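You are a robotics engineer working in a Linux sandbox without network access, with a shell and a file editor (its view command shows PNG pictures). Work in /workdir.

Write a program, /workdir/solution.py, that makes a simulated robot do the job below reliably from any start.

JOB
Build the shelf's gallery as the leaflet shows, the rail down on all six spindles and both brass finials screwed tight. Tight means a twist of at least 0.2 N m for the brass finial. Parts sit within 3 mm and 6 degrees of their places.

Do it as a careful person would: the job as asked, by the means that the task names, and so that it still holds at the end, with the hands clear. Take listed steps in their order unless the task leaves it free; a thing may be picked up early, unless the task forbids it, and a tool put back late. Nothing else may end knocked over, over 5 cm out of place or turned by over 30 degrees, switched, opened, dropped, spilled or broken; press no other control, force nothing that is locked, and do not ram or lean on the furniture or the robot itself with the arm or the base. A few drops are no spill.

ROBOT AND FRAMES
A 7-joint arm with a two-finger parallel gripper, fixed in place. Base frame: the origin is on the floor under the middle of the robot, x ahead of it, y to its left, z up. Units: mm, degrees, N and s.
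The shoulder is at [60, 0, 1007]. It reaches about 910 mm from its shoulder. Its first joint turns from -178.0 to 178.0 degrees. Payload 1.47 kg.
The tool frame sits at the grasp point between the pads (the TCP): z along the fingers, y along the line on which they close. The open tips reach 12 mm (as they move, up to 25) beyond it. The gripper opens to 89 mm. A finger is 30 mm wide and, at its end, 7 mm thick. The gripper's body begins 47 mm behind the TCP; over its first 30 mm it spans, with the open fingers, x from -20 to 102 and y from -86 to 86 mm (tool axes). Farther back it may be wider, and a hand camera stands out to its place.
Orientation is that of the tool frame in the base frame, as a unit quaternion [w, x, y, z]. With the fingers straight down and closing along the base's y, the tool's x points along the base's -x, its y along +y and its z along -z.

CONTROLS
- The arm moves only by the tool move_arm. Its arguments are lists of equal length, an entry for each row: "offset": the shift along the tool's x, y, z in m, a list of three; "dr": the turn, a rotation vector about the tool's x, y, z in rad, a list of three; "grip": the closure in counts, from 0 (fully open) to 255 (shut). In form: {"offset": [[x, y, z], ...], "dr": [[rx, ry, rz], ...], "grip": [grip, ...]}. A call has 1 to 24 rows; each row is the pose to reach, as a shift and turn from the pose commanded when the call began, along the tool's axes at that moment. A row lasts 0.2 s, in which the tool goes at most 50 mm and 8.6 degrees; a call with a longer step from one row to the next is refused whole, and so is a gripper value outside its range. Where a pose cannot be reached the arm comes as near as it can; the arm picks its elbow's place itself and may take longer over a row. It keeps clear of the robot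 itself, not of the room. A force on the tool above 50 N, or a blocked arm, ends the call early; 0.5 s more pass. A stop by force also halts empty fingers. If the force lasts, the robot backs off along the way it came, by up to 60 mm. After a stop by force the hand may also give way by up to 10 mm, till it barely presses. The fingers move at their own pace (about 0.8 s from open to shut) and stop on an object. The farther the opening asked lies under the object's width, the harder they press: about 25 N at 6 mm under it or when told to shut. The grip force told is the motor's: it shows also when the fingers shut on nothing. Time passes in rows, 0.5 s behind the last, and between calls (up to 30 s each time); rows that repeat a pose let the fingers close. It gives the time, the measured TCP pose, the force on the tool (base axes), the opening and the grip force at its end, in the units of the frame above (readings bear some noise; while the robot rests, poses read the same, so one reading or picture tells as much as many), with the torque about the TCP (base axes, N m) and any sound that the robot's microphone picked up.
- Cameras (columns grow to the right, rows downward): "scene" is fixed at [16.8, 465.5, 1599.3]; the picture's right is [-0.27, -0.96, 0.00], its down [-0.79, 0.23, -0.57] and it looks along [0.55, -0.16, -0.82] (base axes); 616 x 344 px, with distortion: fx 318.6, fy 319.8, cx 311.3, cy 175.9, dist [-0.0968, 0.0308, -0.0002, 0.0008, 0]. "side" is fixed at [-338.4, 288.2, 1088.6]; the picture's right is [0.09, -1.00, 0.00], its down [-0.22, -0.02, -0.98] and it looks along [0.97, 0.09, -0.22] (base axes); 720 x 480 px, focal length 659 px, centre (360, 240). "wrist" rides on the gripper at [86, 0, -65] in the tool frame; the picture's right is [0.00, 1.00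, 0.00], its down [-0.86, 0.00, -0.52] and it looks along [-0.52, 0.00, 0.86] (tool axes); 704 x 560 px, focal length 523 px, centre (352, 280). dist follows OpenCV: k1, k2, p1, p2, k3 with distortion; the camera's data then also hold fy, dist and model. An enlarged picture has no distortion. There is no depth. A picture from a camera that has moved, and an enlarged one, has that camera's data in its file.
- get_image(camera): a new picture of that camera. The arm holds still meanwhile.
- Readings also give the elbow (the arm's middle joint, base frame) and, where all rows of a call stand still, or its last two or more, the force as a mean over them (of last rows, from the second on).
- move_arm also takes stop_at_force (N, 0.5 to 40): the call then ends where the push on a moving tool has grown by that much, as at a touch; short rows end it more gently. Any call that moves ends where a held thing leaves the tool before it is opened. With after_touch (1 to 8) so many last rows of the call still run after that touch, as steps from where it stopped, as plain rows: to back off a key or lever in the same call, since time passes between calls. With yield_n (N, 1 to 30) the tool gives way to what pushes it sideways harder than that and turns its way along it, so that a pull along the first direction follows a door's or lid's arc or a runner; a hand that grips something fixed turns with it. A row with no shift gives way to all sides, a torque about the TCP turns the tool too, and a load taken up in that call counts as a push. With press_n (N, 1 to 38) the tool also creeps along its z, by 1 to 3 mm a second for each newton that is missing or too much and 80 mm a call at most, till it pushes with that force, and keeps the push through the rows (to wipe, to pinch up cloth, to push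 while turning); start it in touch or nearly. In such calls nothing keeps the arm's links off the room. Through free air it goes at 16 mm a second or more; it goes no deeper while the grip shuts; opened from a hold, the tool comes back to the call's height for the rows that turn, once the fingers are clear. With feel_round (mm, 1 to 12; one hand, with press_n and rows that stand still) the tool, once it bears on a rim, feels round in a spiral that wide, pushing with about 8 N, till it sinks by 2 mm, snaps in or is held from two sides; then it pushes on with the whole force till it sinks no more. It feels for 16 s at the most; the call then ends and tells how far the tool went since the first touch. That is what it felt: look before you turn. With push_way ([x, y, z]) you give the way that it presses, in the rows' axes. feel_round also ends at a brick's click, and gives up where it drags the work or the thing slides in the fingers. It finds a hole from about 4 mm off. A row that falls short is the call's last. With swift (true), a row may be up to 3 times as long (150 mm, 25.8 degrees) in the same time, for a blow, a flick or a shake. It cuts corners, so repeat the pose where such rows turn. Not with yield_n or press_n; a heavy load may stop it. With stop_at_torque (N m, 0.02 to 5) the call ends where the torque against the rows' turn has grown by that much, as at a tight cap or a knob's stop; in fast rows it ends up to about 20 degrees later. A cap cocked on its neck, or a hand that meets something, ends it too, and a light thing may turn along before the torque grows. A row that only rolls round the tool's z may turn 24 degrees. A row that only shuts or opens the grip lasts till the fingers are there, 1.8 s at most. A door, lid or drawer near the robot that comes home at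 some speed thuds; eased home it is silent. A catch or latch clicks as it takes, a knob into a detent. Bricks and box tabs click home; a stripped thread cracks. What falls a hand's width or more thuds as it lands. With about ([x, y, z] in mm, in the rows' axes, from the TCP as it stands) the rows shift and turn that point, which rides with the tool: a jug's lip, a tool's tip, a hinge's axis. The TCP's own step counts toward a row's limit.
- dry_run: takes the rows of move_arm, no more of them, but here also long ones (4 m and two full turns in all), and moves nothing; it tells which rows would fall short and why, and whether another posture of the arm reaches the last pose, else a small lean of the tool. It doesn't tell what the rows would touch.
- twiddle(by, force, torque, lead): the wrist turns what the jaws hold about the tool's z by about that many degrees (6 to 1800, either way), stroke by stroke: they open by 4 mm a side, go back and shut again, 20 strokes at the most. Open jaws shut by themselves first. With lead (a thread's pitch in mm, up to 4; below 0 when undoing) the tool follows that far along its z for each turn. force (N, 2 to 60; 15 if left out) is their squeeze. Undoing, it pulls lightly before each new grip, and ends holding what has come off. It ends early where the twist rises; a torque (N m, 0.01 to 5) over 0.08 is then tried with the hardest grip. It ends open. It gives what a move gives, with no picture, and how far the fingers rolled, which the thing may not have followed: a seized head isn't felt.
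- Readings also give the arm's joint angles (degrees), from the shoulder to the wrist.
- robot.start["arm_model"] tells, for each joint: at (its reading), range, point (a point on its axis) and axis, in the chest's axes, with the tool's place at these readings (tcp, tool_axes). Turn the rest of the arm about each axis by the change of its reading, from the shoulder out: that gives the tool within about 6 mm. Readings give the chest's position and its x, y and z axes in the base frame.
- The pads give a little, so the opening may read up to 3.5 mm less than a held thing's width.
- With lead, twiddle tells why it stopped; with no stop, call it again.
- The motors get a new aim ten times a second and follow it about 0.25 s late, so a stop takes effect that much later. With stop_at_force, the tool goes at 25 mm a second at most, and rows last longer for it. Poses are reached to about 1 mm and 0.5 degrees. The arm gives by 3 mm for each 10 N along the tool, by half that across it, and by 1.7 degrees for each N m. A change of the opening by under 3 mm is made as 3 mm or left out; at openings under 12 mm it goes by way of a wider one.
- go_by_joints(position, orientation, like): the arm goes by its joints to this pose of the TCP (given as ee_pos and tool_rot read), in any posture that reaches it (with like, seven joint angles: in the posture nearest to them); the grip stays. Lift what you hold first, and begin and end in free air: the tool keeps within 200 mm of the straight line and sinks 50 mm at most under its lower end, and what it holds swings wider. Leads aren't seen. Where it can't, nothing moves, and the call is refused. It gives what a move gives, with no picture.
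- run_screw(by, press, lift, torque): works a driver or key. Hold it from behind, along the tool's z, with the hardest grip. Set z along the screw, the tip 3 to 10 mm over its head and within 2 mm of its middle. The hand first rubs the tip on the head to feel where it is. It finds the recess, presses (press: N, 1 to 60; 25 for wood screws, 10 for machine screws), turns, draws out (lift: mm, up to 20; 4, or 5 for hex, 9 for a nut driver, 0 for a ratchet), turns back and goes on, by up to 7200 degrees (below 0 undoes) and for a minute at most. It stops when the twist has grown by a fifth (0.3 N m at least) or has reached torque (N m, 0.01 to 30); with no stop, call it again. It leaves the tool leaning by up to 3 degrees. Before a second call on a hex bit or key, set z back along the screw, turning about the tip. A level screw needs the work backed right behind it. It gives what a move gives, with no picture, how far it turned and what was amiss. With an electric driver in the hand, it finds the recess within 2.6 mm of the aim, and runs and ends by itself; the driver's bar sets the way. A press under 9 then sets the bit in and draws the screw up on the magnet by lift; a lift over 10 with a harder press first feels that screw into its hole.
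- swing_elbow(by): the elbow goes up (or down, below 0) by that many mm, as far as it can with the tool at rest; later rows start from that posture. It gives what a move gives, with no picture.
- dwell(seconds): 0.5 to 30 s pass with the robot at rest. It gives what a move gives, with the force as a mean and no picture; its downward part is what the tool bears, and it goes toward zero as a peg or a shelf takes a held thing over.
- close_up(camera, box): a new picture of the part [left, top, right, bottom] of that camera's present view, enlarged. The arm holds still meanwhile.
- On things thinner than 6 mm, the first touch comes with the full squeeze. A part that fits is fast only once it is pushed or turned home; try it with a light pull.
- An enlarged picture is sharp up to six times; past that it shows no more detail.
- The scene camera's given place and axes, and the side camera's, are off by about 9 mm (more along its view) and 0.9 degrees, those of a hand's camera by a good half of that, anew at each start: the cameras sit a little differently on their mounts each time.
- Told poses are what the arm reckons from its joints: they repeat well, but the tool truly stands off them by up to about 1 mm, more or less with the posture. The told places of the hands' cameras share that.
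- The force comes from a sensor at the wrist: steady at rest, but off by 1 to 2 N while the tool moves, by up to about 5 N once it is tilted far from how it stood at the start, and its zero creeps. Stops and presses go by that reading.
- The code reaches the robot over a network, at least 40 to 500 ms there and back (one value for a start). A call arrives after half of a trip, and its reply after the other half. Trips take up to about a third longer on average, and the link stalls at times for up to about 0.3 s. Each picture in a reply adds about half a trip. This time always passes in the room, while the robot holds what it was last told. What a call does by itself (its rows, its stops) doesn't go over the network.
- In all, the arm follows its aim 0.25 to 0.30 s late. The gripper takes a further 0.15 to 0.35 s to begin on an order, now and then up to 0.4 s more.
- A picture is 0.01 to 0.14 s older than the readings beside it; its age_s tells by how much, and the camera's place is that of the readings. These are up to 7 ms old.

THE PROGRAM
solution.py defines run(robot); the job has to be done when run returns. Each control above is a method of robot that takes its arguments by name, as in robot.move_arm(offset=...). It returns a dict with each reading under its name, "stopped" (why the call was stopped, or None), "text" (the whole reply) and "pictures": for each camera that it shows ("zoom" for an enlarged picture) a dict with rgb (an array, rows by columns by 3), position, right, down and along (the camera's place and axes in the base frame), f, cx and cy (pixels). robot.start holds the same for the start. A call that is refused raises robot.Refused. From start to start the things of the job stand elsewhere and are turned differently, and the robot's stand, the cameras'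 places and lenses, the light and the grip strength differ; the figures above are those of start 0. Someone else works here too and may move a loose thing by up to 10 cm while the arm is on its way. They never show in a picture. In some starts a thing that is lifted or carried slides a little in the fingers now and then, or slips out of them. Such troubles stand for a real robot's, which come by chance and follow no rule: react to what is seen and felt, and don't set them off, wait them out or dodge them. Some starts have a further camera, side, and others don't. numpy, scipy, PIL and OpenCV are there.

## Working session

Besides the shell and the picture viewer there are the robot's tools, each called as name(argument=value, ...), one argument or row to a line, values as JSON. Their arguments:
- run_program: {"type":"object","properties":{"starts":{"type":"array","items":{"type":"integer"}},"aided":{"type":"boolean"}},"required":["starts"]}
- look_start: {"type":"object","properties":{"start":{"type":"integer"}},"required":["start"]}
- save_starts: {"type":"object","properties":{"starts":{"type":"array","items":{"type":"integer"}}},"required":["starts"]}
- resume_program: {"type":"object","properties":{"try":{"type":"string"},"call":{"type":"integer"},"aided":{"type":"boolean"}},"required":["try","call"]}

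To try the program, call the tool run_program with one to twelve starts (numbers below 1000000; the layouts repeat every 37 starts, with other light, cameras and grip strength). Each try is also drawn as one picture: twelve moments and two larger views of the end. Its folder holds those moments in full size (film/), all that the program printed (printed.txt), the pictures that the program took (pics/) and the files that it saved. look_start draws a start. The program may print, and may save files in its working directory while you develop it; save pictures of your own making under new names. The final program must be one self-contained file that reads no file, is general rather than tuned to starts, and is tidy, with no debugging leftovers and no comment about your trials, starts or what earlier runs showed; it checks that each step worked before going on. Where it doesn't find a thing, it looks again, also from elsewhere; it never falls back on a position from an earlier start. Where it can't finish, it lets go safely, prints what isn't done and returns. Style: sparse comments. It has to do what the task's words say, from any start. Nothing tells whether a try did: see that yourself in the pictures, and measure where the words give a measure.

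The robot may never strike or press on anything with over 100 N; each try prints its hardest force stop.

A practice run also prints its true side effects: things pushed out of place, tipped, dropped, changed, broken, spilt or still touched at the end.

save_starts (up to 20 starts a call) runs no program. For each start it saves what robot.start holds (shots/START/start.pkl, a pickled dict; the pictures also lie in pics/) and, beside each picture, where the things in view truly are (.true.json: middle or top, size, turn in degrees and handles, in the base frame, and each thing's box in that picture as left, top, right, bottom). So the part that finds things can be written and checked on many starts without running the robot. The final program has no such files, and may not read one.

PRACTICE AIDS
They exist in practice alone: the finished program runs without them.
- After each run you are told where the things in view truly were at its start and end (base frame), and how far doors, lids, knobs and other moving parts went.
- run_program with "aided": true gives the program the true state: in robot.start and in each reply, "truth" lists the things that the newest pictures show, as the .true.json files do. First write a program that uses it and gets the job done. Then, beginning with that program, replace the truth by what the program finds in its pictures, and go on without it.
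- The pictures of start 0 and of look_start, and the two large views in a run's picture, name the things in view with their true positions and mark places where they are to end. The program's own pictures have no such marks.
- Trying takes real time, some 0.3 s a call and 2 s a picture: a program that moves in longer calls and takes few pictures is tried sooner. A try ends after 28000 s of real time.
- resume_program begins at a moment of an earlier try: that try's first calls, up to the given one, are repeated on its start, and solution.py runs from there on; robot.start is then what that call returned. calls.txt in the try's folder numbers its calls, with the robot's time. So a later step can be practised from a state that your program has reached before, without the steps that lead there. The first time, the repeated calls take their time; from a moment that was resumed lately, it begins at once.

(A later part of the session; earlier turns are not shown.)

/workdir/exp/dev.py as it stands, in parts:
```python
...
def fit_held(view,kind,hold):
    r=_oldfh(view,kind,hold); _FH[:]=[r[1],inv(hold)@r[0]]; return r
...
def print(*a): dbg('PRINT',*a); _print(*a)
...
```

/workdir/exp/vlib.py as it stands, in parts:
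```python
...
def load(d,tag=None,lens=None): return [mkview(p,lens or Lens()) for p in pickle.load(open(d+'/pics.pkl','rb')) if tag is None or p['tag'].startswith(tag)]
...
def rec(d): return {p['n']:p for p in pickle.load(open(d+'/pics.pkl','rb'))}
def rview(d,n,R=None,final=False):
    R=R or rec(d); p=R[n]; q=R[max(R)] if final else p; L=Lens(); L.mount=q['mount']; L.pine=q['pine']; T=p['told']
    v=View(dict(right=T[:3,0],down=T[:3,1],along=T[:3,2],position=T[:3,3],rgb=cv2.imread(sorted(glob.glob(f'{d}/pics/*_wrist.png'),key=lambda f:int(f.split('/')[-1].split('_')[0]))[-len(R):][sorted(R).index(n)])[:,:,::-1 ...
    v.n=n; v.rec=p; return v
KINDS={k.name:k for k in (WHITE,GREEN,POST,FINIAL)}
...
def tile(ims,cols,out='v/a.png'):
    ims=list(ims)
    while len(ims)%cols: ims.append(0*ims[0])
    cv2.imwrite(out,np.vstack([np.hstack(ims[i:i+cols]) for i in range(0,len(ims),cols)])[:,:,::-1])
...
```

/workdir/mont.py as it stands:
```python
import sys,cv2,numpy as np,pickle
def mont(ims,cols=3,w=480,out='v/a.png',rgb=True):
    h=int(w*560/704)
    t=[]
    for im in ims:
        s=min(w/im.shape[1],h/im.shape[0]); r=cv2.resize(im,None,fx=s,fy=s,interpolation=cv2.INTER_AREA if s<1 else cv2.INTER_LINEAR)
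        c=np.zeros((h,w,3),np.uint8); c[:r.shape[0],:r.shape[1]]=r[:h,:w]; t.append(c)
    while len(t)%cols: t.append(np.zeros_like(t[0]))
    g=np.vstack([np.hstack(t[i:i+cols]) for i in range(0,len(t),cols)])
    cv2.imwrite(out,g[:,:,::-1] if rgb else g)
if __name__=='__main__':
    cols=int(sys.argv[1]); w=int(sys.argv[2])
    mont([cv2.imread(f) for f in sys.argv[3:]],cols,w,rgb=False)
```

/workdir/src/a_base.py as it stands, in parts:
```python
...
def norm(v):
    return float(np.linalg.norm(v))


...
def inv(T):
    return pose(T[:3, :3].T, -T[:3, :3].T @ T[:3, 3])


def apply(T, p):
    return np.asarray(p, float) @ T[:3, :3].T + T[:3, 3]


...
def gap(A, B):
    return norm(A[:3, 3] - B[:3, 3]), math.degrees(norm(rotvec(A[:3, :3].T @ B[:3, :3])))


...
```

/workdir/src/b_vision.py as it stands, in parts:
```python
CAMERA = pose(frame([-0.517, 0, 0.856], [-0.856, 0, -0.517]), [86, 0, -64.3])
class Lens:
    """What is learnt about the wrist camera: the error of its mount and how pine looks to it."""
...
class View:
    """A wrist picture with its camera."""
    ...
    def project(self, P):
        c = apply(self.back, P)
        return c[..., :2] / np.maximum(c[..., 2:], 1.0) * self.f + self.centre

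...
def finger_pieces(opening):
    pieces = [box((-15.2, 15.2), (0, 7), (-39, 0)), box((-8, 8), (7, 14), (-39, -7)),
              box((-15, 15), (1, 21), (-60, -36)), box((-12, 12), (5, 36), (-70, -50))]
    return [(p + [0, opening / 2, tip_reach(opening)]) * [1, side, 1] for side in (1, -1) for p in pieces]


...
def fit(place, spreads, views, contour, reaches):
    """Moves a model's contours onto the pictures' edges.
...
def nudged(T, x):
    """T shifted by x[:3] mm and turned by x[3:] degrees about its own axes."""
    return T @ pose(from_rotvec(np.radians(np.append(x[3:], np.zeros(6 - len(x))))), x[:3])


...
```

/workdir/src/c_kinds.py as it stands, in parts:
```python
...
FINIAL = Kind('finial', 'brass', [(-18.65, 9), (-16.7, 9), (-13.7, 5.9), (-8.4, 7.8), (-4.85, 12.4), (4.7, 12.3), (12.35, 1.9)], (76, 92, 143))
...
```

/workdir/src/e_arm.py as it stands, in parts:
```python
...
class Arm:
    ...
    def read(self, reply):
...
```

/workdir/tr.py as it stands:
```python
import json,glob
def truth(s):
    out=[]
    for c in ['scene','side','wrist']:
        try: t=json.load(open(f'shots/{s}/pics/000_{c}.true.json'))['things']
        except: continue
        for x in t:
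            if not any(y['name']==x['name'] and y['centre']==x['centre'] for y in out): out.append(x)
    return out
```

View /workdir/v/a.png

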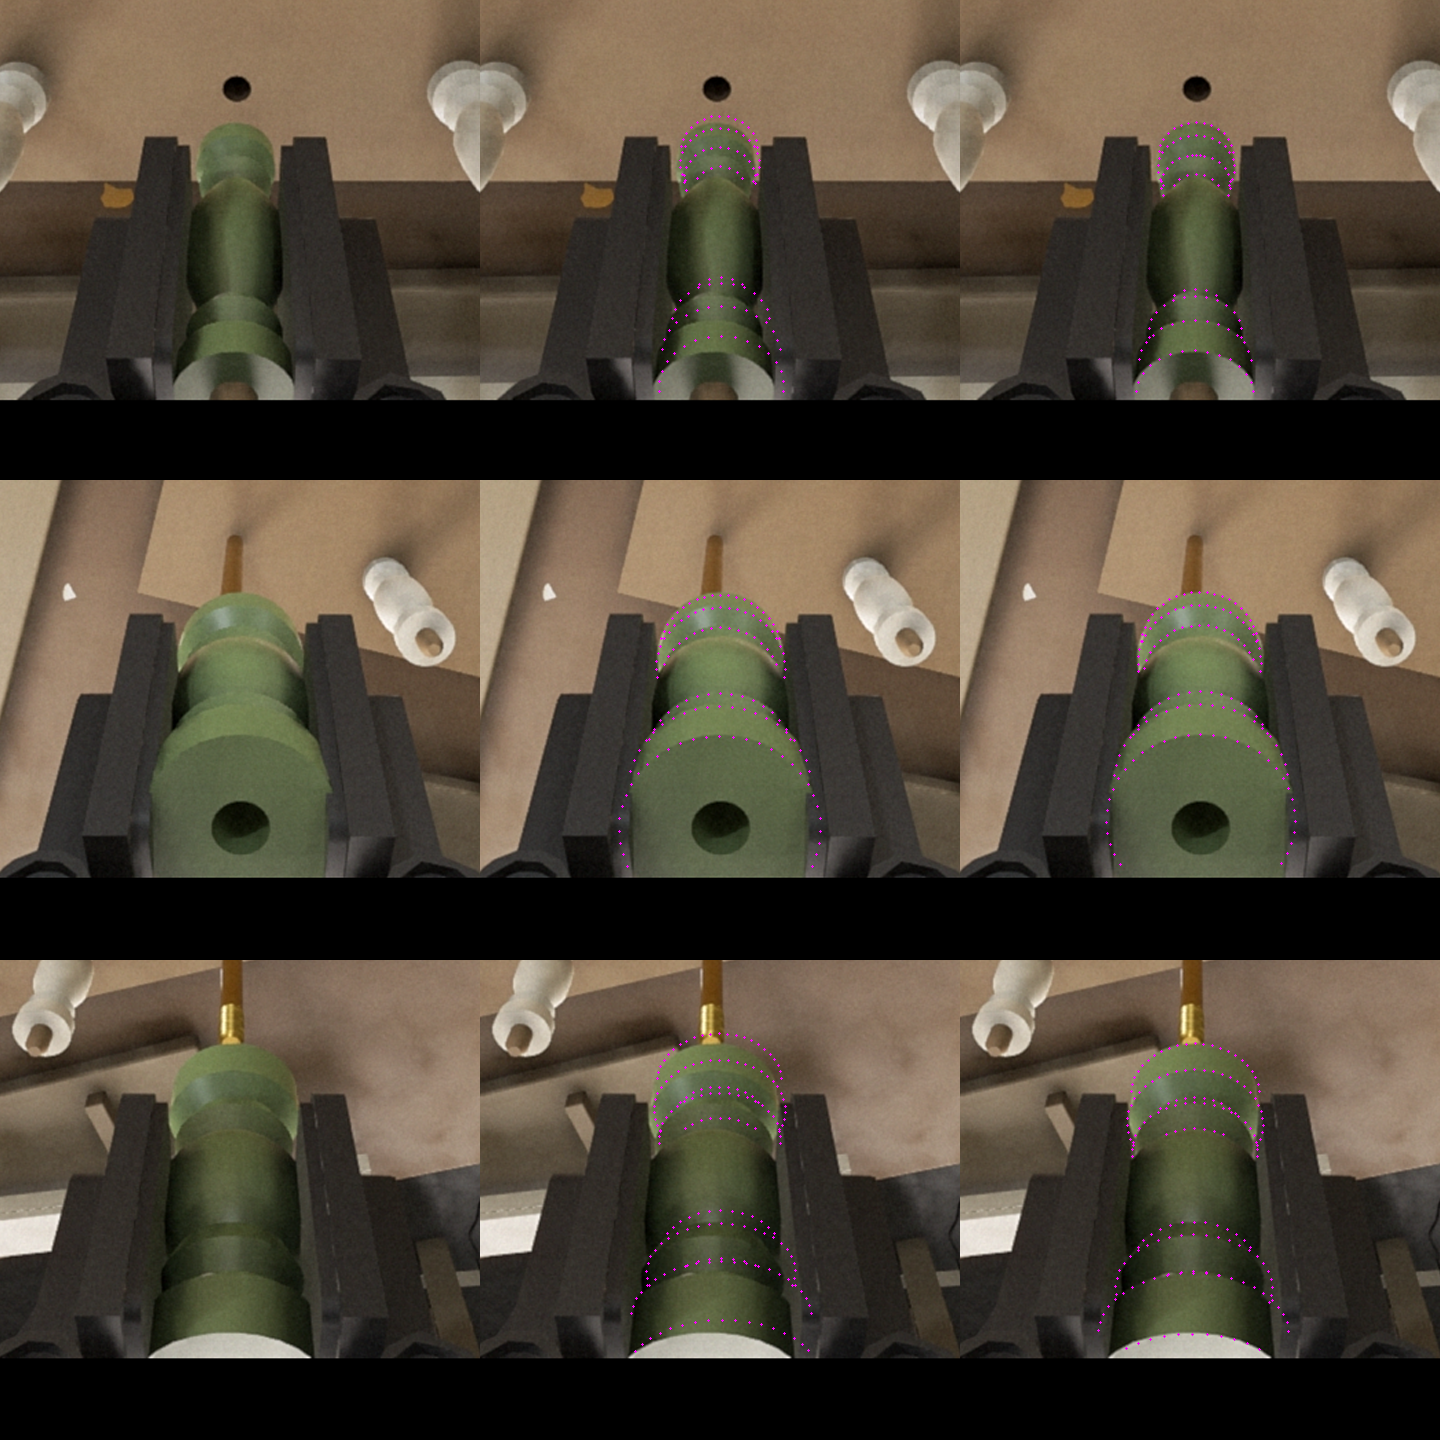

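```bash
cd /workdir; sed -n 95,135p src/f_find.py; cat src/d_space.py
```

```text
def hole_centres(view, row):
    """The slots whose holes show in a picture, with the holes' middles."""
    scale = view.scale(row[:3, 3])
    spots = view.spots(scale) * view.free
    _, _, stats, centres = cv2.connectedComponentsWithStats((spots > 0.4).astype(np.uint8))
    area, longest = stats[:, 4] / scale ** 2, stats[:, 2:4].max(1) / scale
    centres = centres[(area > 12) & (area < 70) & (longest < 12)]
    out = []
    for slot in SLOTS[1:-1]:
        P = apply(row, slot)
        off = np.linalg.norm(view.on_level(centres, P[2]) - P, axis=1)
        if len(off) and off.min() < 20:
            middle = centres[off.argmin()]
            rim = view.project(P + ring(HOLE_RADIUS, 0, 24)) - view.project(P)
            normals = unit(np.roll(rim, -1, 0) - np.roll(rim, 1, 0))[:, ::-1] * [-1, 1]
            for _ in range(2):
                offset, _ = find_edges(view, middle + rim, normals, 'dark', 2)
                middle = middle + np.linalg.lstsq(normals, offset, rcond=None)[0]
            if view.sees(view.on_level(middle + 1.5 * rim, P[2]), 2).all():
                out.append((slot, middle))
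    return out


def calibrate(views, row):
    """The camera's mount and the row's pose, from the holes seen from several sides, and the fit's error in pixels."""
    sightings = [(view, slot, uv) for view in views for slot, uv in hole_centres(view, row)]
    if len(sightings) < 14:
        return np.eye(4), row, math.inf

    def misses(x):
        mount, T = nudged(np.eye(4), x[:6]), slid(row, x[6:])
        seen = [(view, apply(inv(view.told @ mount) @ T, slot), uv) for view, slot, uv in sightings]
        return np.concatenate([c[:2] / c[2] * view.f + view.centre - uv for view, c, uv in seen] + [x[:3] / 30])

    result = least_squares(misses, np.zeros(10), loss='soft_l1', f_scale=0.5)
    return nudged(np.eye(4), result.x[:6]), slid(row, result.x[6:]), np.percentile(np.abs(result.fun), 85)


def rail_pattern(plan, level):
    white = plan.layer(lambda view: view.colour('white'), level)
    return [(white, 1, (-197, 197, -6, 6))] + [(white, -0.5, (-200, 200, y, y + 10)) for y in (-28, 18)] \


def hand_boxes(opening):
    """The hand as boxes in tool axes, one side of its mirror plane: lows and highs."""
    y, z = opening / 2, tip_reach(opening)
    boxes = np.array([
        (-15.2, y, z - 42, 15.2, y + 7, z), (-8.5, y, z - 42, 8.5, y + 14, z - 7),
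        (-16, y, z - 72, 16, y + 21, z - 38), (-13, y, z - 90, 13, y + 37, z - 51), (-10, y, z - 100, 10, y + 54, z - 62),
        (-29, -55, -80, 29, 55, -45), (-36, -56, -115, 36, 56, -80), (-44, -54, -190, 44, 54, -115),
        (-64, -22, -133, -30, 22, -82), (70, -25, -111, 119, 25, -59), (30, -13, -145, 92, 13, -88)])
    return boxes[:, :3], boxes[:, 3:]


@lru_cache(64)
def hand_corners(opening):
    low, high = hand_boxes(opening)
    corners = np.concatenate([np.where(k, high, low) for k in box((0, 1), (0, 1), (0, 1))])
    return np.vstack([corners, corners * [1, -1, 1]])


def box_distance(points, low, high):
    d = np.maximum(low - points, points - high)
    return np.linalg.norm(np.maximum(d, 0), axis=-1) + np.minimum(d.max(-1), 0)


def box_edges(corners, step):
    low, high = corners.min(0), corners.max(0)
    spans = [np.linspace(a, b, int((b - a) / step) + 2) for a, b in zip(low, high)]
    return np.vstack([box(*[spans[k] if k == axis else (low[k], high[k]) for k in range(3)]) for axis in range(3)])


class Solid:
    """An obstacle: a box, given by its corners, or else points on its outside."""

    def __init__(self, T, points):
        self.bounds = (points.min(0), points.max(0)) if len(points) == 8 else None
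        self.points = apply(T, box_edges(points, 5) if self.bounds else points)
        self.back = inv(T)
        self.middle = (self.points.min(0) + self.points.max(0)) / 2
        self.radius = np.linalg.norm(self.points - self.middle, axis=1).max()

    def distance(self, points):
        if self.bounds:
            return box_distance(apply(self.back, points), *self.bounds)
        return cdist(points, self.points).min(1)


class Space:
    """The table's height and the things on it, for keeping the arm clear."""

    def __init__(self, table):
        self.table = table
        self.solids = {}

    def near(self, P, reach, skip=()):
        return [s for name, s in self.solids.items() if name not in skip and norm(s.middle - P) < s.radius + reach]

    def hand_clearance(self, T, opening, skip=(), load=None):
        low, high = hand_boxes(opening)
        corners = apply(T, hand_corners(opening))
        least = corners[:, 2].min() - self.table
        solids = self.near(apply(T, [0, 0, -60]), 190, skip)
        if solids and least > -1:
            points = apply(inv(T), np.vstack([s.points for s in solids]))
            points[:, 1] = np.abs(points[:, 1])
            points = points[np.all((points > low.min(0) - 30) & (points < high.max(0) + 30), 1)]
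            least = min([least, box_distance(points[:, None], low, high).min(initial=30)]
                        + [s.distance(corners).min() for s in solids if s.bounds])
        if load is not None:
            least = min(least, self.load_clearance(apply(T, load), skip))
        return least

    def load_clearance(self, points, skip=()):
        middle = points.mean(0)
        solids = self.near(middle, np.linalg.norm(points - middle, axis=1).max() + 30, skip)
        return min([points[:, 2].min() - self.table] + [s.distance(points).min() for s in solids])

    def arm_clearance(self, frames):
        elbow, wrist, flange = frames[3, :3, 3], frames[5, :3, 3], apply(frames[6], [0, 0, -200])
        bend = wrist - 180 * frames[4, :3, 2]
        points = np.vstack([np.linspace(elbow, bend, 3), np.linspace(bend, wrist, 4), np.linspace(wrist, flange, 3)])
        boxes = [s for s in self.near(wrist, 400) if s.bounds]
        return min([points[:, 2].min() - self.table - 45] + [s.distance(points).min() for s in boxes]) - 62

    def hidden(self, eye, points, skip=()):
        """Which of the points lie behind another thing, seen from eye."""
        out = np.zeros(len(points), bool)
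        rays = unit(points - eye)
        far = np.linalg.norm(points - eye, axis=1)
        for s in self.near(points.mean(0), 200, skip):
            if not s.bounds:
                along = rays @ (s.points - eye).T
                off = np.sum((s.points - eye) ** 2, 1) - along ** 2
                out |= np.any((off < 9) & (along < far[:, None] - 3), 1)
            else:
                o, d = apply(s.back, eye), rays @ s.back[:3, :3].T + 1e-9
                a, b = (s.bounds[0] - o) / d, (s.bounds[1] - o) / d
                enter, leave = np.minimum(a, b).max(1), np.maximum(a, b).min(1)
                out |= (leave - enter > 2) & (enter < far - 4)
        return out
```

```bash
cd /workdir && cat src/b_vision.py; sed -n 1,49p src/f_find.py
```

```text
CAMERA = pose(frame([-0.517, 0, 0.856], [-0.856, 0, -0.517]), [86, 0, -64.3])


class Lens:
    """What is learnt about the wrist camera: the error of its mount and how pine looks to it."""

    def __init__(self):
        self.mount = np.eye(4)
        self.pine = np.log([167, 142, 110]).astype(np.float32)


class View:
    """A wrist picture with its camera."""

    def __init__(self, picture, lens, opening, load=None):
        u, _, v = np.linalg.svd(np.column_stack([picture['right'], picture['down'], picture['along']]))
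        self.told = pose(u @ v, picture['position'])
        self.tool = self.told @ inv(CAMERA)
        self.f = float(picture['f'])
        self.centre = np.array([picture['cx'], picture['cy']]) - 0.5
        self.rgb = np.asarray(picture['rgb'])
        self.size = np.array(self.rgb.shape[1::-1])
        self.opening = opening
        self.hand = finger_pieces(opening) + ([] if load is None else [load])
        self.logs = np.log(cv2.GaussianBlur(self.rgb.astype(np.float32), (0, 0), 0.8) + 12)
        self.adopt(lens)

    def adopt(self, lens):
        self.pose = self.told @ lens.mount
        self.back = inv(self.pose)
        self.eye = self.pose[:3, 3]
        self.pine = lens.pine
        self.maps = {}
        hand = silhouette(self, self.tool, self.hand)
        self.free = 1 - cv2.dilate(hand, np.ones((2 * int(0.005 * self.f) + 1,) * 2, np.uint8))

    def project(self, P):
        c = apply(self.back, P)
        return c[..., :2] / np.maximum(c[..., 2:], 1.0) * self.f + self.centre

    def scale(self, P):
        """Pixels per millimetre at P."""
        return self.f / max(apply(self.back, P)[2], 1.0)

    def on_level(self, uv, z):
        uv = np.asarray(uv, float)
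        ray = np.concatenate([(uv - self.centre) / self.f, np.ones(uv.shape[:-1] + (1,))], -1) @ self.pose[:3, :3].T
        return self.eye + ray * ((z - self.eye[2]) / np.minimum(ray[..., 2:], -1e-3))

    def inside(self, uv, margin=0):
        return np.all((uv >= margin) & (uv <= self.size - 1 - margin), -1)

    def sees(self, P, margin=2):
        uv = self.project(P)
        return self.inside(uv, margin) & (lookup(self.free, uv) > 0)

    def colour(self, name):
        """From 0 to 1, how much each pixel has that colour."""
        if not self.maps:
            red, light, blue = cv2.split(self.logs - self.pine)
            red, blue = red - light, blue - light
            green = np.minimum(ramp(-red - 0.8 * blue, 0.1, 0.24), ramp(-red, 0.1, 0.18)) * ramp(light, -1.3, -1)
            brass = ramp(0.7 * red - blue, 0.15, 0.33)
            gleam = ramp(light, 0.15, 0.3) * ramp(red - blue, -0.4, -0.25)
            brass = np.maximum(brass, gleam * cv2.morphologyEx(brass, cv2.MORPH_CLOSE, np.ones((21, 21), np.uint8)))
            white = ramp(blue - red + 0.25 * light, 0.15, 0.3) * ramp(light, -0.7, -0.3) * (1 - np.maximum(green, brass))
            grey = ramp(-cv2.blur(red + 0.55 * blue, (3, 3)), -0.04, 0.05)
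            plain = ramp(light, -1.2, -0.9) * (1 - np.maximum(np.maximum(white, green), brass))
            self.maps = {'green': green, 'brass': brass, 'white': white, 'grey': grey * plain, 'brown': (1 - grey) * plain}
        return self.maps[name]

    def spots(self, scale):
        """How much darker each pixel is than what lies round it, for spots as small as a hole."""
        kernel = cv2.getStructuringElement(cv2.MORPH_RECT, (int(11 * scale) | 1,) * 2)
        return cv2.morphologyEx(self.logs.mean(2), cv2.MORPH_BLACKHAT, kernel)


def ramp(x, low, high):
    return np.clip((x - low) / (high - low), 0, 1)


def lookup(image, uv):
    i = np.clip(np.rint(uv), 0, np.array(image.shape[1::-1]) - 1).astype(int)
    return image[i[..., 1], i[..., 0]]


def sample(image, uv):
    uv = np.asarray(uv, np.float32)
    return cv2.remap(image, uv[..., 0], uv[..., 1], cv2.INTER_LINEAR, borderMode=cv2.BORDER_REPLICATE)


def paint(shape, outlines):
    mask = np.zeros(shape, np.uint8)
    for uv in outlines:
        cv2.fillConvexPoly(mask, cv2.convexHull(np.clip(uv * 16, -2e5, 2e5).astype(np.int32)), 1, cv2.LINE_8, 4)
    return mask


def silhouette(view, T, pieces):
    return paint(view.rgb.shape[:2], [view.project(apply(T, p)) for p in pieces])


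def box(x, y, z):
    return np.array([[a, b, c] for a in x for b in y for c in z], float)


def ring(r, z, n=48):
    t = np.arange(n) * 2 * math.pi / n
    return np.column_stack([r * np.cos(t), r * np.sin(t), np.full(n, z)])


def lathe(profile, n=48):
    return [np.vstack([ring(r0, z0, n), ring(r1, z1, n)]) for (z0, r0), (z1, r1) in zip(profile, profile[1:]) if z1 > z0]


def mirrored(half):
    return [(-z, r) for z, r in half[::-1]] + half


def tip_reach(opening):
    """How far the finger tips stand beyond the TCP."""
    return math.sqrt(55.0 ** 2 - (opening / 2 - 8.8) ** 2) - 29.7


def finger_pieces(opening):
    pieces = [box((-15.2, 15.2), (0, 7), (-39, 0)), box((-8, 8), (7, 14), (-39, -7)),
              box((-15, 15), (1, 21), (-60, -36)), box((-12, 12), (5, 36), (-70, -50))]
    return [(p + [0, opening / 2, tip_reach(opening)]) * [1, side, 1] for side in (1, -1) for p in pieces]


def outline(view, T, pieces, step):
    """Points of the silhouette of a union of convex pieces, with their outward normals in the picture."""
    shapes = [view.project(apply(T, p)) for p in pieces]
    points, normals = [], []
    for piece, uv in zip(pieces, shapes):
        i = cv2.convexHull(uv.astype(np.float32), returnPoints=False, clockwise=False)[:, 0]
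        j = np.roll(i, -1)
        length = np.linalg.norm(piece[j] - piece[i], axis=1) + 1e-9
        total = np.concatenate([[0], np.cumsum(length)])
        s = np.arange(step / 2, total[-1], step)
        k = np.searchsorted(total, s) - 1
        t = ((s - total[k]) / length[k])[:, None]
        points.append(piece[i[k]] * (1 - t) + piece[j[k]] * t)
        normals.append(unit(uv[j] - uv[i])[k][:, ::-1] * [1, -1])
    points, normals = np.vstack(points), np.vstack(normals)
    uv = view.project(apply(T, points))
    keep = view.inside(uv, 4)
    if len(pieces) > 1:
        mask = paint(view.rgb.shape[:2], shapes)
        keep &= (lookup(mask, uv + 1.8 * normals) == 0) & (lookup(mask, uv + 3.5 * normals) == 0)
    return points[keep], normals[keep]


# Weights on log R, G, B that rise from the surroundings into a thing of that colour.
TINTS = {'green': (-3.0, 3.6, -0.6), 'brass': (0.6, 0.6, -1.2), 'white': (-1.2, 0.0, 1.7), 'dark': (-0.6, -0.3, 0.0),
         'grey': (-3.0, 4.5, -1.2), 'pine': (0.3, 1.2, -1.2)}


def find_edges(view, uv, normals, tint, reach):
    """For each point, the offset along its normal to the best edge, and that edge's strength; with no tint any edge counts."""
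    t = np.arange(-math.ceil(reach) - 3, math.ceil(reach) + 4, 1.0)
    line = uv[:, None] + t[None, :, None] * normals[:, None]
    side = normals[:, None, ::-1] * [1.0, -1.0]
    logs = sum(sample(view.logs, line + k * side) for k in (-1, 0, 1)) / 3
    drop = (logs[:, :-4] + 2 * logs[:, 1:-3] - 2 * logs[:, 3:-1] - logs[:, 4:]) / 3
    signed = drop @ TINTS[tint] if tint else 0.4 * np.linalg.norm(drop, axis=2)
    strength = np.maximum(signed, 0) + 0.15 * np.linalg.norm(drop, axis=2) * (signed > -0.02)
    strength[:, 1:-1] *= (strength[:, 1:-1] >= strength[:, :-2]) & (strength[:, 1:-1] >= strength[:, 2:])
    t, strength = t[3:-3], strength[:, 1:-1]
    best = np.argmax(np.sqrt(strength) * np.exp(-0.25 * (t / reach) ** 2), 1)
    # The lens blurs in linear light, so that is where the edge is halfway.
    offset, span = t[best], np.arange(-3, 3.1, 0.5)
    for _ in range(2):
        line = uv[:, None] + (offset[:, None] + span)[..., None] * normals[:, None]
        light = sum(sample(view.rgb, line + k * side).astype(float) ** 2.2 for k in (-1, 0, 1))
        inner, outer = light[:, :2].mean(1), light[:, -2:].mean(1)
        way = (inner - outer) / (inner + outer + 1) ** 2
        share = np.einsum('ijk,ik->ij', light - outer[:, None], way) / (np.sum((inner - outer) * way, 1)[:, None] + 1e-12)
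        offset = offset + np.clip(np.clip(share[:, 1:-1], -0.1, 1.1).sum(1) * 0.5 - 2.75, -1, 1)
    return offset, strength[np.arange(len(uv)), best]


def fit(place, spreads, views, contour, reaches):
    """Moves a model's contours onto the pictures' edges.

    place(x) is the model's pose and spreads the range expected of x; contour(view, T) lists
    (points, normals, tint); reaches are the search ranges in mm. Returns the pose and the
    share of the contour that lies on an edge.
    """
    x = np.zeros(len(spreads))
    prior = np.diag(1 / np.square(np.array(spreads, float)))
    for reach in list(reaches) + [None]:
        T = place(x)
        nearby = [T] + [place(x + d) for d in np.eye(len(x)) * 1e-3]
        misses, slopes, weights, hits = [], [], [], []
        for view in views:
            for points, normals, tint in contour(view, T):
                if len(points) < 3:
                    continue
                uv = np.array([view.project(apply(M, points)) for M in nearby])
                scale = view.scale(apply(T, points.mean(0)))
                pixels = max((reach or reaches[-1]) * scale, 2.0)
                offset, strength = find_edges(view, uv[0], normals, tint, pixels)
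                spread = max(0.3 * pixels, 0.6)
                misses.append(offset / spread)
                slopes.append(np.sum((uv[1:] - uv[0]) * normals, 2).T / 1e-3 / spread)
                weights.append(0.3 * ramp(strength, 0.02, 0.1))
                hits.append((np.abs(offset) < max(1.0, 0.35 * scale)) & (strength > 0.03))
        if not hits:
            return T, 0.0
        if reach is None:
            return T, np.concatenate(hits).sum() / max(sum(map(len, hits)), 12)
        r, J, weight = np.concatenate(misses), np.vstack(slopes), np.concatenate(weights)
        move = np.zeros(len(x))
        for soft in (4.0, 3.0, 2.0, 1.6, 1.6):
            w = weight / (1 + ((J @ move - r) / soft) ** 2) ** 2
            move = np.linalg.solve(J.T @ (J * w[:, None]) + prior, J.T @ (w * r) - prior @ x)
        x += move


def nudged(T, x):
    """T shifted by x[:3] mm and turned by x[3:] degrees about its own axes."""
    return T @ pose(from_rotvec(np.radians(np.append(x[3:], np.zeros(6 - len(x))))), x[:3])


def slid(T, x):
    """A flat thing's pose, shifted by x[:3] mm and turned by x[3] degrees about the vertical."""
    return T @ pose(turn(UP, x[3]), x[:3])


class Plan:
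    """The pictures laid out on a level grid, for finding flat shapes."""
    CELL = 2.5

    def __init__(self, views, level):
        feet = np.array([v.on_level(v.centre, level) for v in views])
        self.middle = (feet.min(0) + feet.max(0)) / 2
        self.n = int((np.linalg.norm(feet - self.middle, axis=1).max() + 330) / self.CELL)
        span = np.arange(-self.n, self.n + 1) * self.CELL
        self.grid = np.stack(np.meshgrid(span, span, [0]), -1)[:, :, 0] + flat(self.middle)
        self.views = views

    def layer(self, image_of, level):
        """The mean of what the pictures show at that level; 0 where none sees it."""
        total, count = np.zeros((2,) + self.grid.shape[:2], np.float32)
        for view in self.views:
            uv = view.project(self.grid + level * UP)
            seen = sample(view.free, uv) * view.inside(uv, 2)
            total += seen * sample(image_of(view), uv)
            count += seen
        return total / np.maximum(count, 1)

    def cover(self, T, piece):
        return paint(self.grid.shape[:2], [(apply(T, piece) - self.middle)[:, :2] / self.CELL + self.n])

    def match(self, terms, level, headings):
        """The best pose for a pattern and its score; each term is a layer, a weight and a rectangle (x, x, y, y)."""
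        size, pad = 2 * self.n + 1, 100
        best = (None, -math.inf)
        for deg in headings:
            M = cv2.getRotationMatrix2D((self.n, self.n), float(deg), 1) + [[0, 0, pad], [0, 0, pad]]
            sums, score = {}, 0
            for layer, weight, rectangle in terms:
                if id(layer) not in sums:
                    sums[id(layer)] = cv2.integral(cv2.warpAffine(layer, M, (size + 2 * pad,) * 2), sdepth=cv2.CV_32F)
                x0, x1, y0, y1 = (int(math.floor(v / self.CELL + 1)) + pad for v in rectangle)
                S = sums[id(layer)]
                strip = S[y1:y1 + size] - S[y0:y0 + size]
                score = score + (strip[:, x1:x1 + size] - strip[:, x0:x0 + size]) * (weight / (x1 - x0) / (y1 - y0))
            _, top, _, (i, j) = cv2.minMaxLoc(score)
            if top > best[1]:
                R = turn(UP, deg)
                best = (pose(R, flat(self.middle) + R @ [i - self.n, j - self.n, 0] * self.CELL + level * UP), top)
        return best


def surround(layer, weight, x, y, width):
    """Pattern terms for the four strips round a rectangle."""
    return [(layer, weight / 4, r) for r in ((-x - width, -x, -y, y), (x, x + width, -y, y),
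                                             (-x, x, -y - width, -y), (-x, x, y, y + width))]


class Part:
    def __init__(self, kind, T):
        self.kind, self.pose = kind, T

    @property
    def centre(self):
        return self.pose[:3, 3]

    @property
    def axis(self):
        return self.pose[:3, 2]


def hole_contour(view, T, centres, radius):
    points, normals = [np.zeros((0, 3))], [np.zeros((0, 2))]
    for centre in centres:
        rim = ring(radius, 0, 16) + centre
        if view.sees(apply(T, rim), 6).all():
            points.append(rim)
            normals.append(unit(view.project(apply(T, rim + ring(0.1, 0, 16))) - view.project(apply(T, rim))))
    return np.vstack(points), np.vstack(normals), 'dark'


def visible(view, T, contour, space=None, skip=()):
    """The contour without what the fingers or other things hide."""
    out = []
    for points, normals, tint in contour:
        world = apply(T, points)
        keep = view.sees(world, 4)
        if space and keep.any():
            keep[keep] = ~space.hidden(view.eye, world[keep], skip)
        out.append((points[keep], normals[keep], tint))
    return out


def fit_block(views, T0, corners, tint, reaches, spreads=(6, 6, 1.5, 3), space=None, skip=()):
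    """Fits a box that lies flat."""
    return fit(lambda x: slid(T0, x), spreads, views,
               lambda view, T: visible(view, T, [(*outline(view, T, [corners], 5), tint)], space, skip), reaches)


def fit_part(views, part, reaches, spreads=(5, 5, 5, 12, 12), space=None, skip=()):
    T, share = fit(lambda x: nudged(part.pose, x), spreads, views,
                   lambda view, T: visible(view, T, part.kind.contour(view, T), space, [part, *skip]), reaches)
    return Part(part.kind, T), share
```

```bash
cd /workdir && python3 - <<'E'
import glob,pickle
ks=set()
for f in glob.glob('shots/*/start.pkl'):
    s=pickle.load(open(f,'rb')); w=s['pictures']['wrist']; ks.add((tuple(sorted(w)),w['rgb'].shape))
print(ks)
E
cat > exp/t1.py <<'E'
exec(open('exp/vlib.py').read())
ims=[]
for s in (50,48,47,43,51,39):
    d='runs/029_start%d'%s; R=rec(d)
    n=[n for n in R if R[n]['opening']>88][10]
    v=rview(d,n,R,True); im=cv2.resize(v.rgb,None,fx=3,fy=3,interpolation=cv2.INTER_CUBIC)
    for p in finger_pieces(v.opening)[0::4]+finger_pieces(v.opening)[1::4]:
        uv=(v.project(apply(v.tool,p))+.5)*3-.5
        for u in uv: cv2.circle(im,(int(round(u[0])),int(round(u[1]))),2,(255,0,255),-1)
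    ims.append(np.hstack([im[1000:1450,150:520],im[1000:1450,-520:-150]]))
tile(ims,2)
E
python3 exp/t1.py
```

```text
{(('age_s', 'along', 'cx', 'cy', 'down', 'f', 'position', 'rgb', 'right'), (560, 704, 3))}
```

View /workdir/v/a.png

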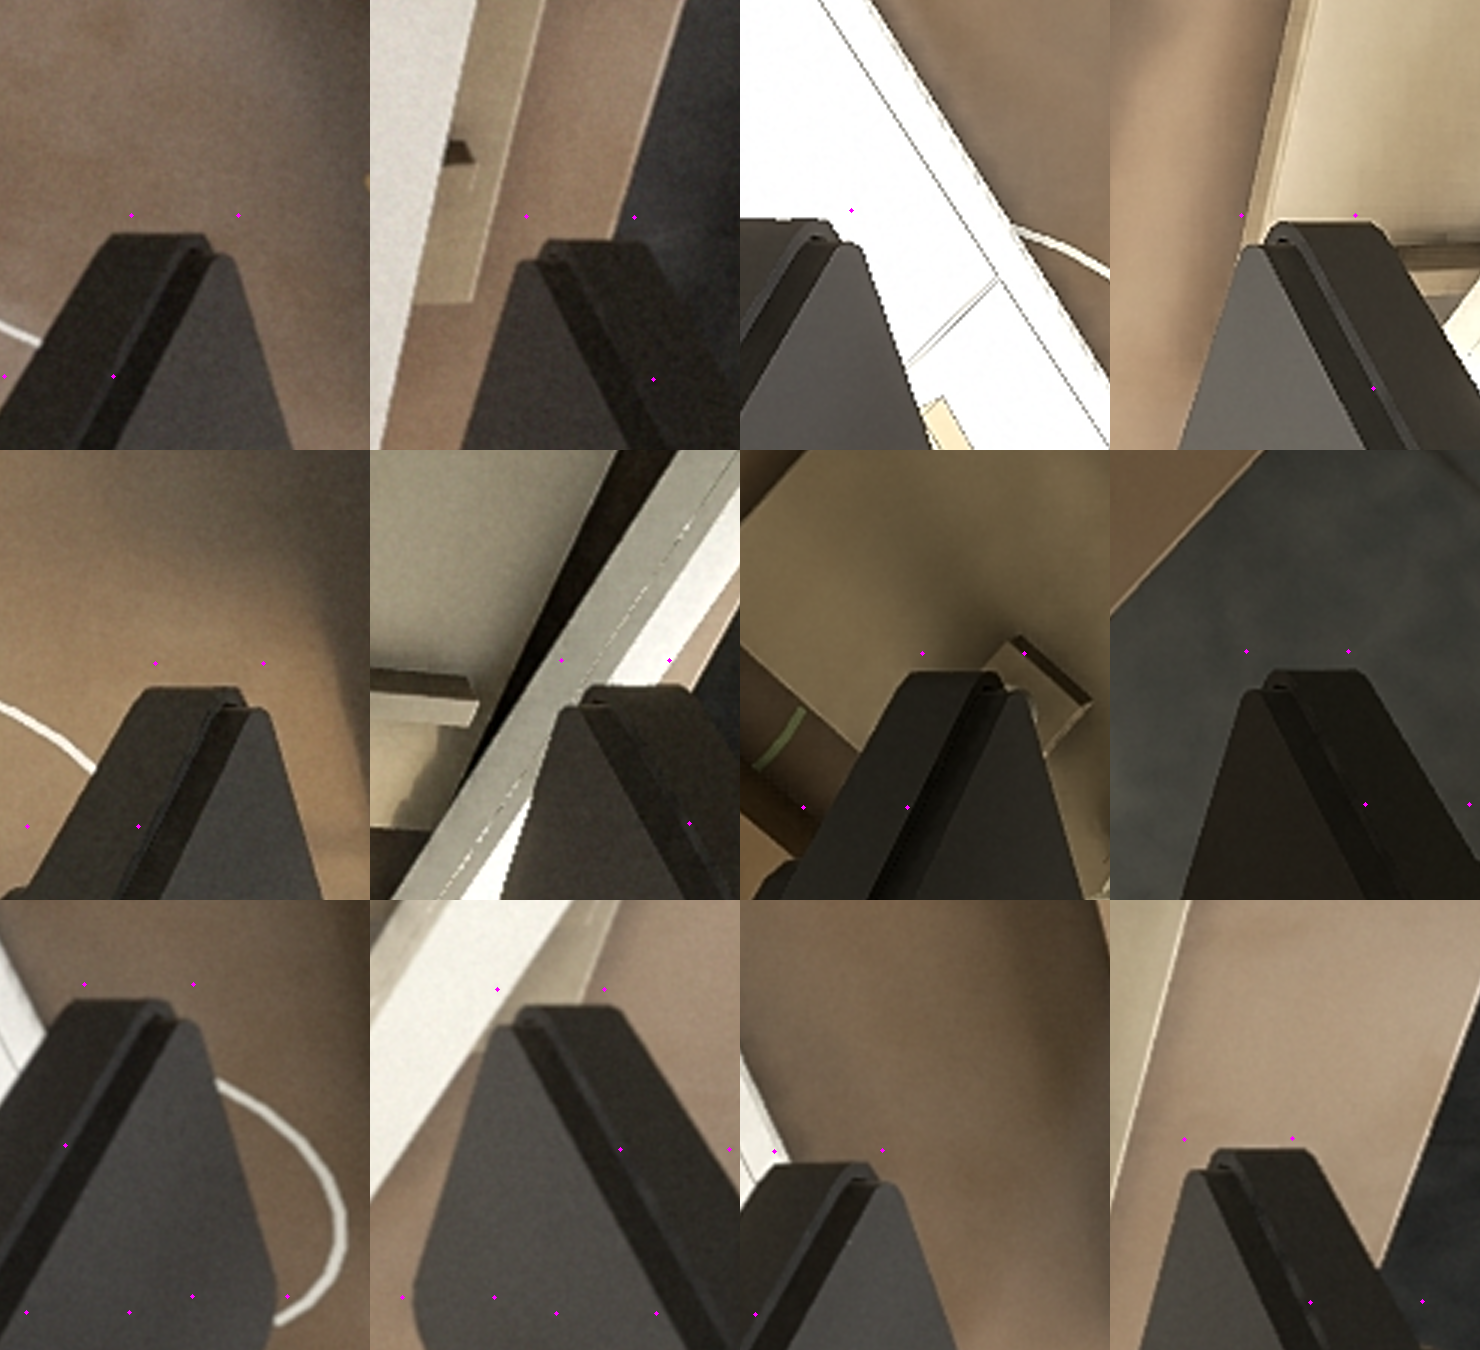

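```bash
cd /workdir && cat tr.py; python3 - <<'E'
from tr import truth
import collections
S=collections.defaultdict(set)
for s in list(range(53))+list(range(100,159)):
    try: T=truth(s)
    except Exception as e: continue
    for t in T: S[t['name']].add(tuple(t['size']))
for k,v in S.items(): print(k,len(v),sorted(v)[:8])
E
cat > exp/t1.py <<'E'
exec(open('exp/vlib.py').read())
d='runs/029_start50'; R=rec(d)
for n in (55,146,170,172,412,414): print(n,R[n]['f'],[t for t in R[n]['truth'] if norm(np.array(t['centre'])-(R[n]['told']@inv(CAMERA)@R[n]['hold'])[:3,3])<20], (R[n]['told']@inv(CAMERA)@R[n]['hold'])[:3,3])
E
python3 exp/t1.py
```

```text
import json,glob
def truth(s):
    out=[]
    for c in ['scene','side','wrist']:
        try: t=json.load(open(f'shots/{s}/pics/000_{c}.true.json'))['things']
        except: continue
        for x in t:
            if not any(y['name']==x['name'] and y['centre']==x['centre'] for y in out): out.append(x)
    return out
pine shelf board 1 [(420.0, 120.0, 102.0)]
white gallery spindle 1 [(16.0, 16.0, 73.0)]
green gallery spindle 1 [(16.0, 16.0, 73.0)]
gallery post 1 [(23.0, 23.0, 57.0)]
gallery rail 1 [(400.0, 22.0, 13.0)]
brass finial 1 [(25.0, 25.0, 31.0)]
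rail board 1 [(300.0, 70.0, 17.0)]
baluster board 1 [(150.0, 200.0, 19.0)]
shelf leaflet 1 [(420.0, 193.0, 265.0)]
spindle board 1 [(150.0, 200.0, 19.0)]
55 522.6 [{'name': 'white gallery spindle', 'centre': [480.0, 302.0, 820.0], 'size': [16.0, 16.0, 73.0], 'yaw': -31.0, 'tilt': 1, 'foot_top_z': [783.0, 856.0]}] [482.39 302.81 820.68]
146 522.6 [{'name': 'white gallery spindle', 'centre': [372.0, 414.0, 821.0], 'size': [16.0, 16.0, 73.0], 'yaw': -76.0, 'tilt': 0, 'foot_top_z': [784.0, 857.0]}] [373.11 414.71 822.26]
170 522.6 [{'name': 'green gallery spindle', 'centre': [443.0, 339.0, 822.0], 'size': [16.0, 16.0, 73.0], 'yaw': -5.0, 'tilt': 0, 'foot_top_z': [786.0, 859.0]}] [445.09 340.24 822.66]
172 522.6 [{'name': 'green gallery spindle', 'centre': [447.0, 341.0, 826.0], 'size': [16.0, 16.0, 73.0], 'yaw': -5.0, 'tilt': 2, 'foot_top_z': [789.0, 862.0]}] [445.78 340.07 822.36]
412 522.6 [{'name': 'gallery post', 'centre': [265.0, 526.0, 891.0], 'size': [23.0, 23.0, 57.0], 'yaw': -99.0, 'tilt': 0, 'foot_top_z': [863.0, 920.0]}] [264.31 527.1  893.6 ]
414 522.6 [{'name': 'gallery post', 'centre': [265.0, 529.0, 897.0], 'size': [23.0, 23.0, 57.0], 'yaw': -98.0, 'tilt': 2, 'foot_top_z': [868.0, 926.0]}] [263.74 527.68 893.6 ]
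```

```bash
cd /workdir && nproc && cat > exp/held2.py <<'E'
exec(open('exp/vlib.py').read())
out=[]
for d in sorted(glob.glob('runs/02[2-59]_*')):
    R=rec(d)
    for n,p in R.items():
        if p['hold'] is None or p['kind'] is None: continue
        K=KINDS[p['kind']]; v=rview(d,n,R)
        hold=p['hold']; C=(v.tool@hold)[:3,3]
        ts=[t for t in p['truth'] if K.name.split()[-1] in t['name'] and 'board' not in t['name'] and norm(np.array(t['centre'])-C)<20]
        if not ts: continue
        out.append(dict(d=d,n=n,kind=K.name,view=v,hold=hold,truth=ts[0]))
        v.rec=None
pickle.dump([dict(o,view=None,rgb=o['view'].rgb,told=o['view'].told,f=o['view'].f,centre=o['view'].centre,opening=o['view'].opening,mount=inv(o['view'].told)@o['view'].pose,pine=o['view'].pine) for o in out],open('exp/held2.pkl','wb')); print(len(out))
E
python3 exp/held2.py
cat > exp/hlib.py <<'E'
exec(open('exp/vlib.py').read())
H=pickle.load(open('exp/held2.pkl','rb'))
def hview(o):
    L=Lens(); L.mount=o['mount']; L.pine=o['pine']; T=o['told']
    return View(dict(right=T[:3,0],down=T[:3,1],along=T[:3,2],position=T[:3,3],rgb=o['rgb'],f=o['f'],cx=o['centre'][0]+.5,cy=o['centre'][1]+.5),L,o['opening'])
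def pitch(h): return math.degrees(math.atan2(h[0,2],-h[2,2]))
E
cat > exp/t1.py <<'E'
exec(open('exp/hlib.py').read())
import collections
S=collections.defaultdict(list)
for o in H:
    v=hview(o); K=KINDS[o['kind']]; hold=o['hold']
    e=apply(inv(v.tool),o['truth']['centre'])-hold[:3,3]
    if K is not FINIAL and norm(e)>2.8: continue
    h,share=fit_held(v,K,hold)
    if gap(h,hold)[0]>1.5: continue
    T,sh=fit(lambda x: v.tool @ nudged(h, x), (6,.5,6,.7,8), [v], K.creases, (0.6, 0.4,0.4,0.4,0.4))
    g=inv(v.tool)@T
    S[K.name,round(pitch(hold)/25)].append([*(g[:3,3]-hold[:3,3]),pitch(g)-pitch(hold),share,sh,*e])
for k in sorted(S): a=np.array(S[k]); print(k,len(a),np.median(a,0),a.std(0)[:4])
E
python3 exp/t1.py
```

```text
2
301
('finial', -4) 10 [-0.13 -0.26  0.26 -0.25  0.84  0.85  2.96 -0.13 -0.48] [0.68 0.28 0.4  0.77]
('finial', -3) 1 [ 0.5   0.27  0.93 -0.21  0.88  0.9   4.57 -0.61  1.42] [0. 0. 0. 0.]
('finial', -2) 12 [ 0.89  0.   -1.12  0.01  0.76  0.73  2.02 -0.01  2.32] [0.78 0.52 0.75 1.91]
('finial', -1) 9 [-0.34 -0.08  1.01  0.48  0.81  0.82  2.09 -0.1   2.27] [0.72 0.52 0.63 1.08]
('finial', 0) 37 [ 0.08  0.12 -0.38  0.1   0.8   0.82  0.82 -0.15  2.2 ] [0.6  0.4  0.49 0.82]
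('finial', 2) 2 [-0.21 -0.04 -0.32 -3.17  0.91  0.89 -2.48  0.12  2.89] [0.24 0.25 0.68 0.06]
('finial', 3) 3 [-0.63 -0.09  0.38 -0.86  0.88  0.86 -2.8   0.38  1.93] [0.78 0.33 0.43 0.48]
('finial', 5) 1 [-0.05 -0.54  0.81 -0.07  0.85  0.85 -1.86 -0.3  -2.07] [0. 0. 0. 0.]
('green spindle', 0) 40 [-0.46  0.04  0.24 -0.32  0.88  0.88  0.63 -0.14 -0.42] [0.56 0.41 0.62 0.36]
('green spindle', 1) 1 [ 1.19 -1.06 -0.02 -0.03  0.85  0.85  2.18 -0.62 -0.06] [0. 0. 0. 0.]
('green spindle', 2) 1 [-1.55 -0.2   0.74  0.29  0.95  0.92 -1.61  0.04  0.64] [0. 0. 0. 0.]
('post', 0) 29 [-0.13 -0.11  0.08 -0.2   0.86  0.87  0.58  0.08 -0.5 ] [0.77 0.48 0.55 0.27]
('post', 1) 9 [ 0.1  -0.24  0.6  -0.17  0.82  0.81  0.99  0.17  0.17] [0.55 0.5  0.54 0.21]
('post', 2) 2 [-0.47 -0.04  0.09 -0.22  0.93  0.93 -0.38 -0.05  0.48] [0.07 0.33 0.27 0.3 ]
('post', 3) 1 [-0.64  0.26  0.12 -0.22  0.83  0.85  0.03  0.23  0.31] [0. 0. 0. 0.]
('white spindle', 0) 76 [-0.58 -0.09  0.93 -0.15  0.84  0.85  0.03  0.05  0.32] [0.61 0.36 0.58 0.34]
('white spindle', 1) 1 [ 0.07  0.34  0.86  0.22  0.78  0.81  0.85 -0.64  1.55] [0. 0. 0. 0.]
```

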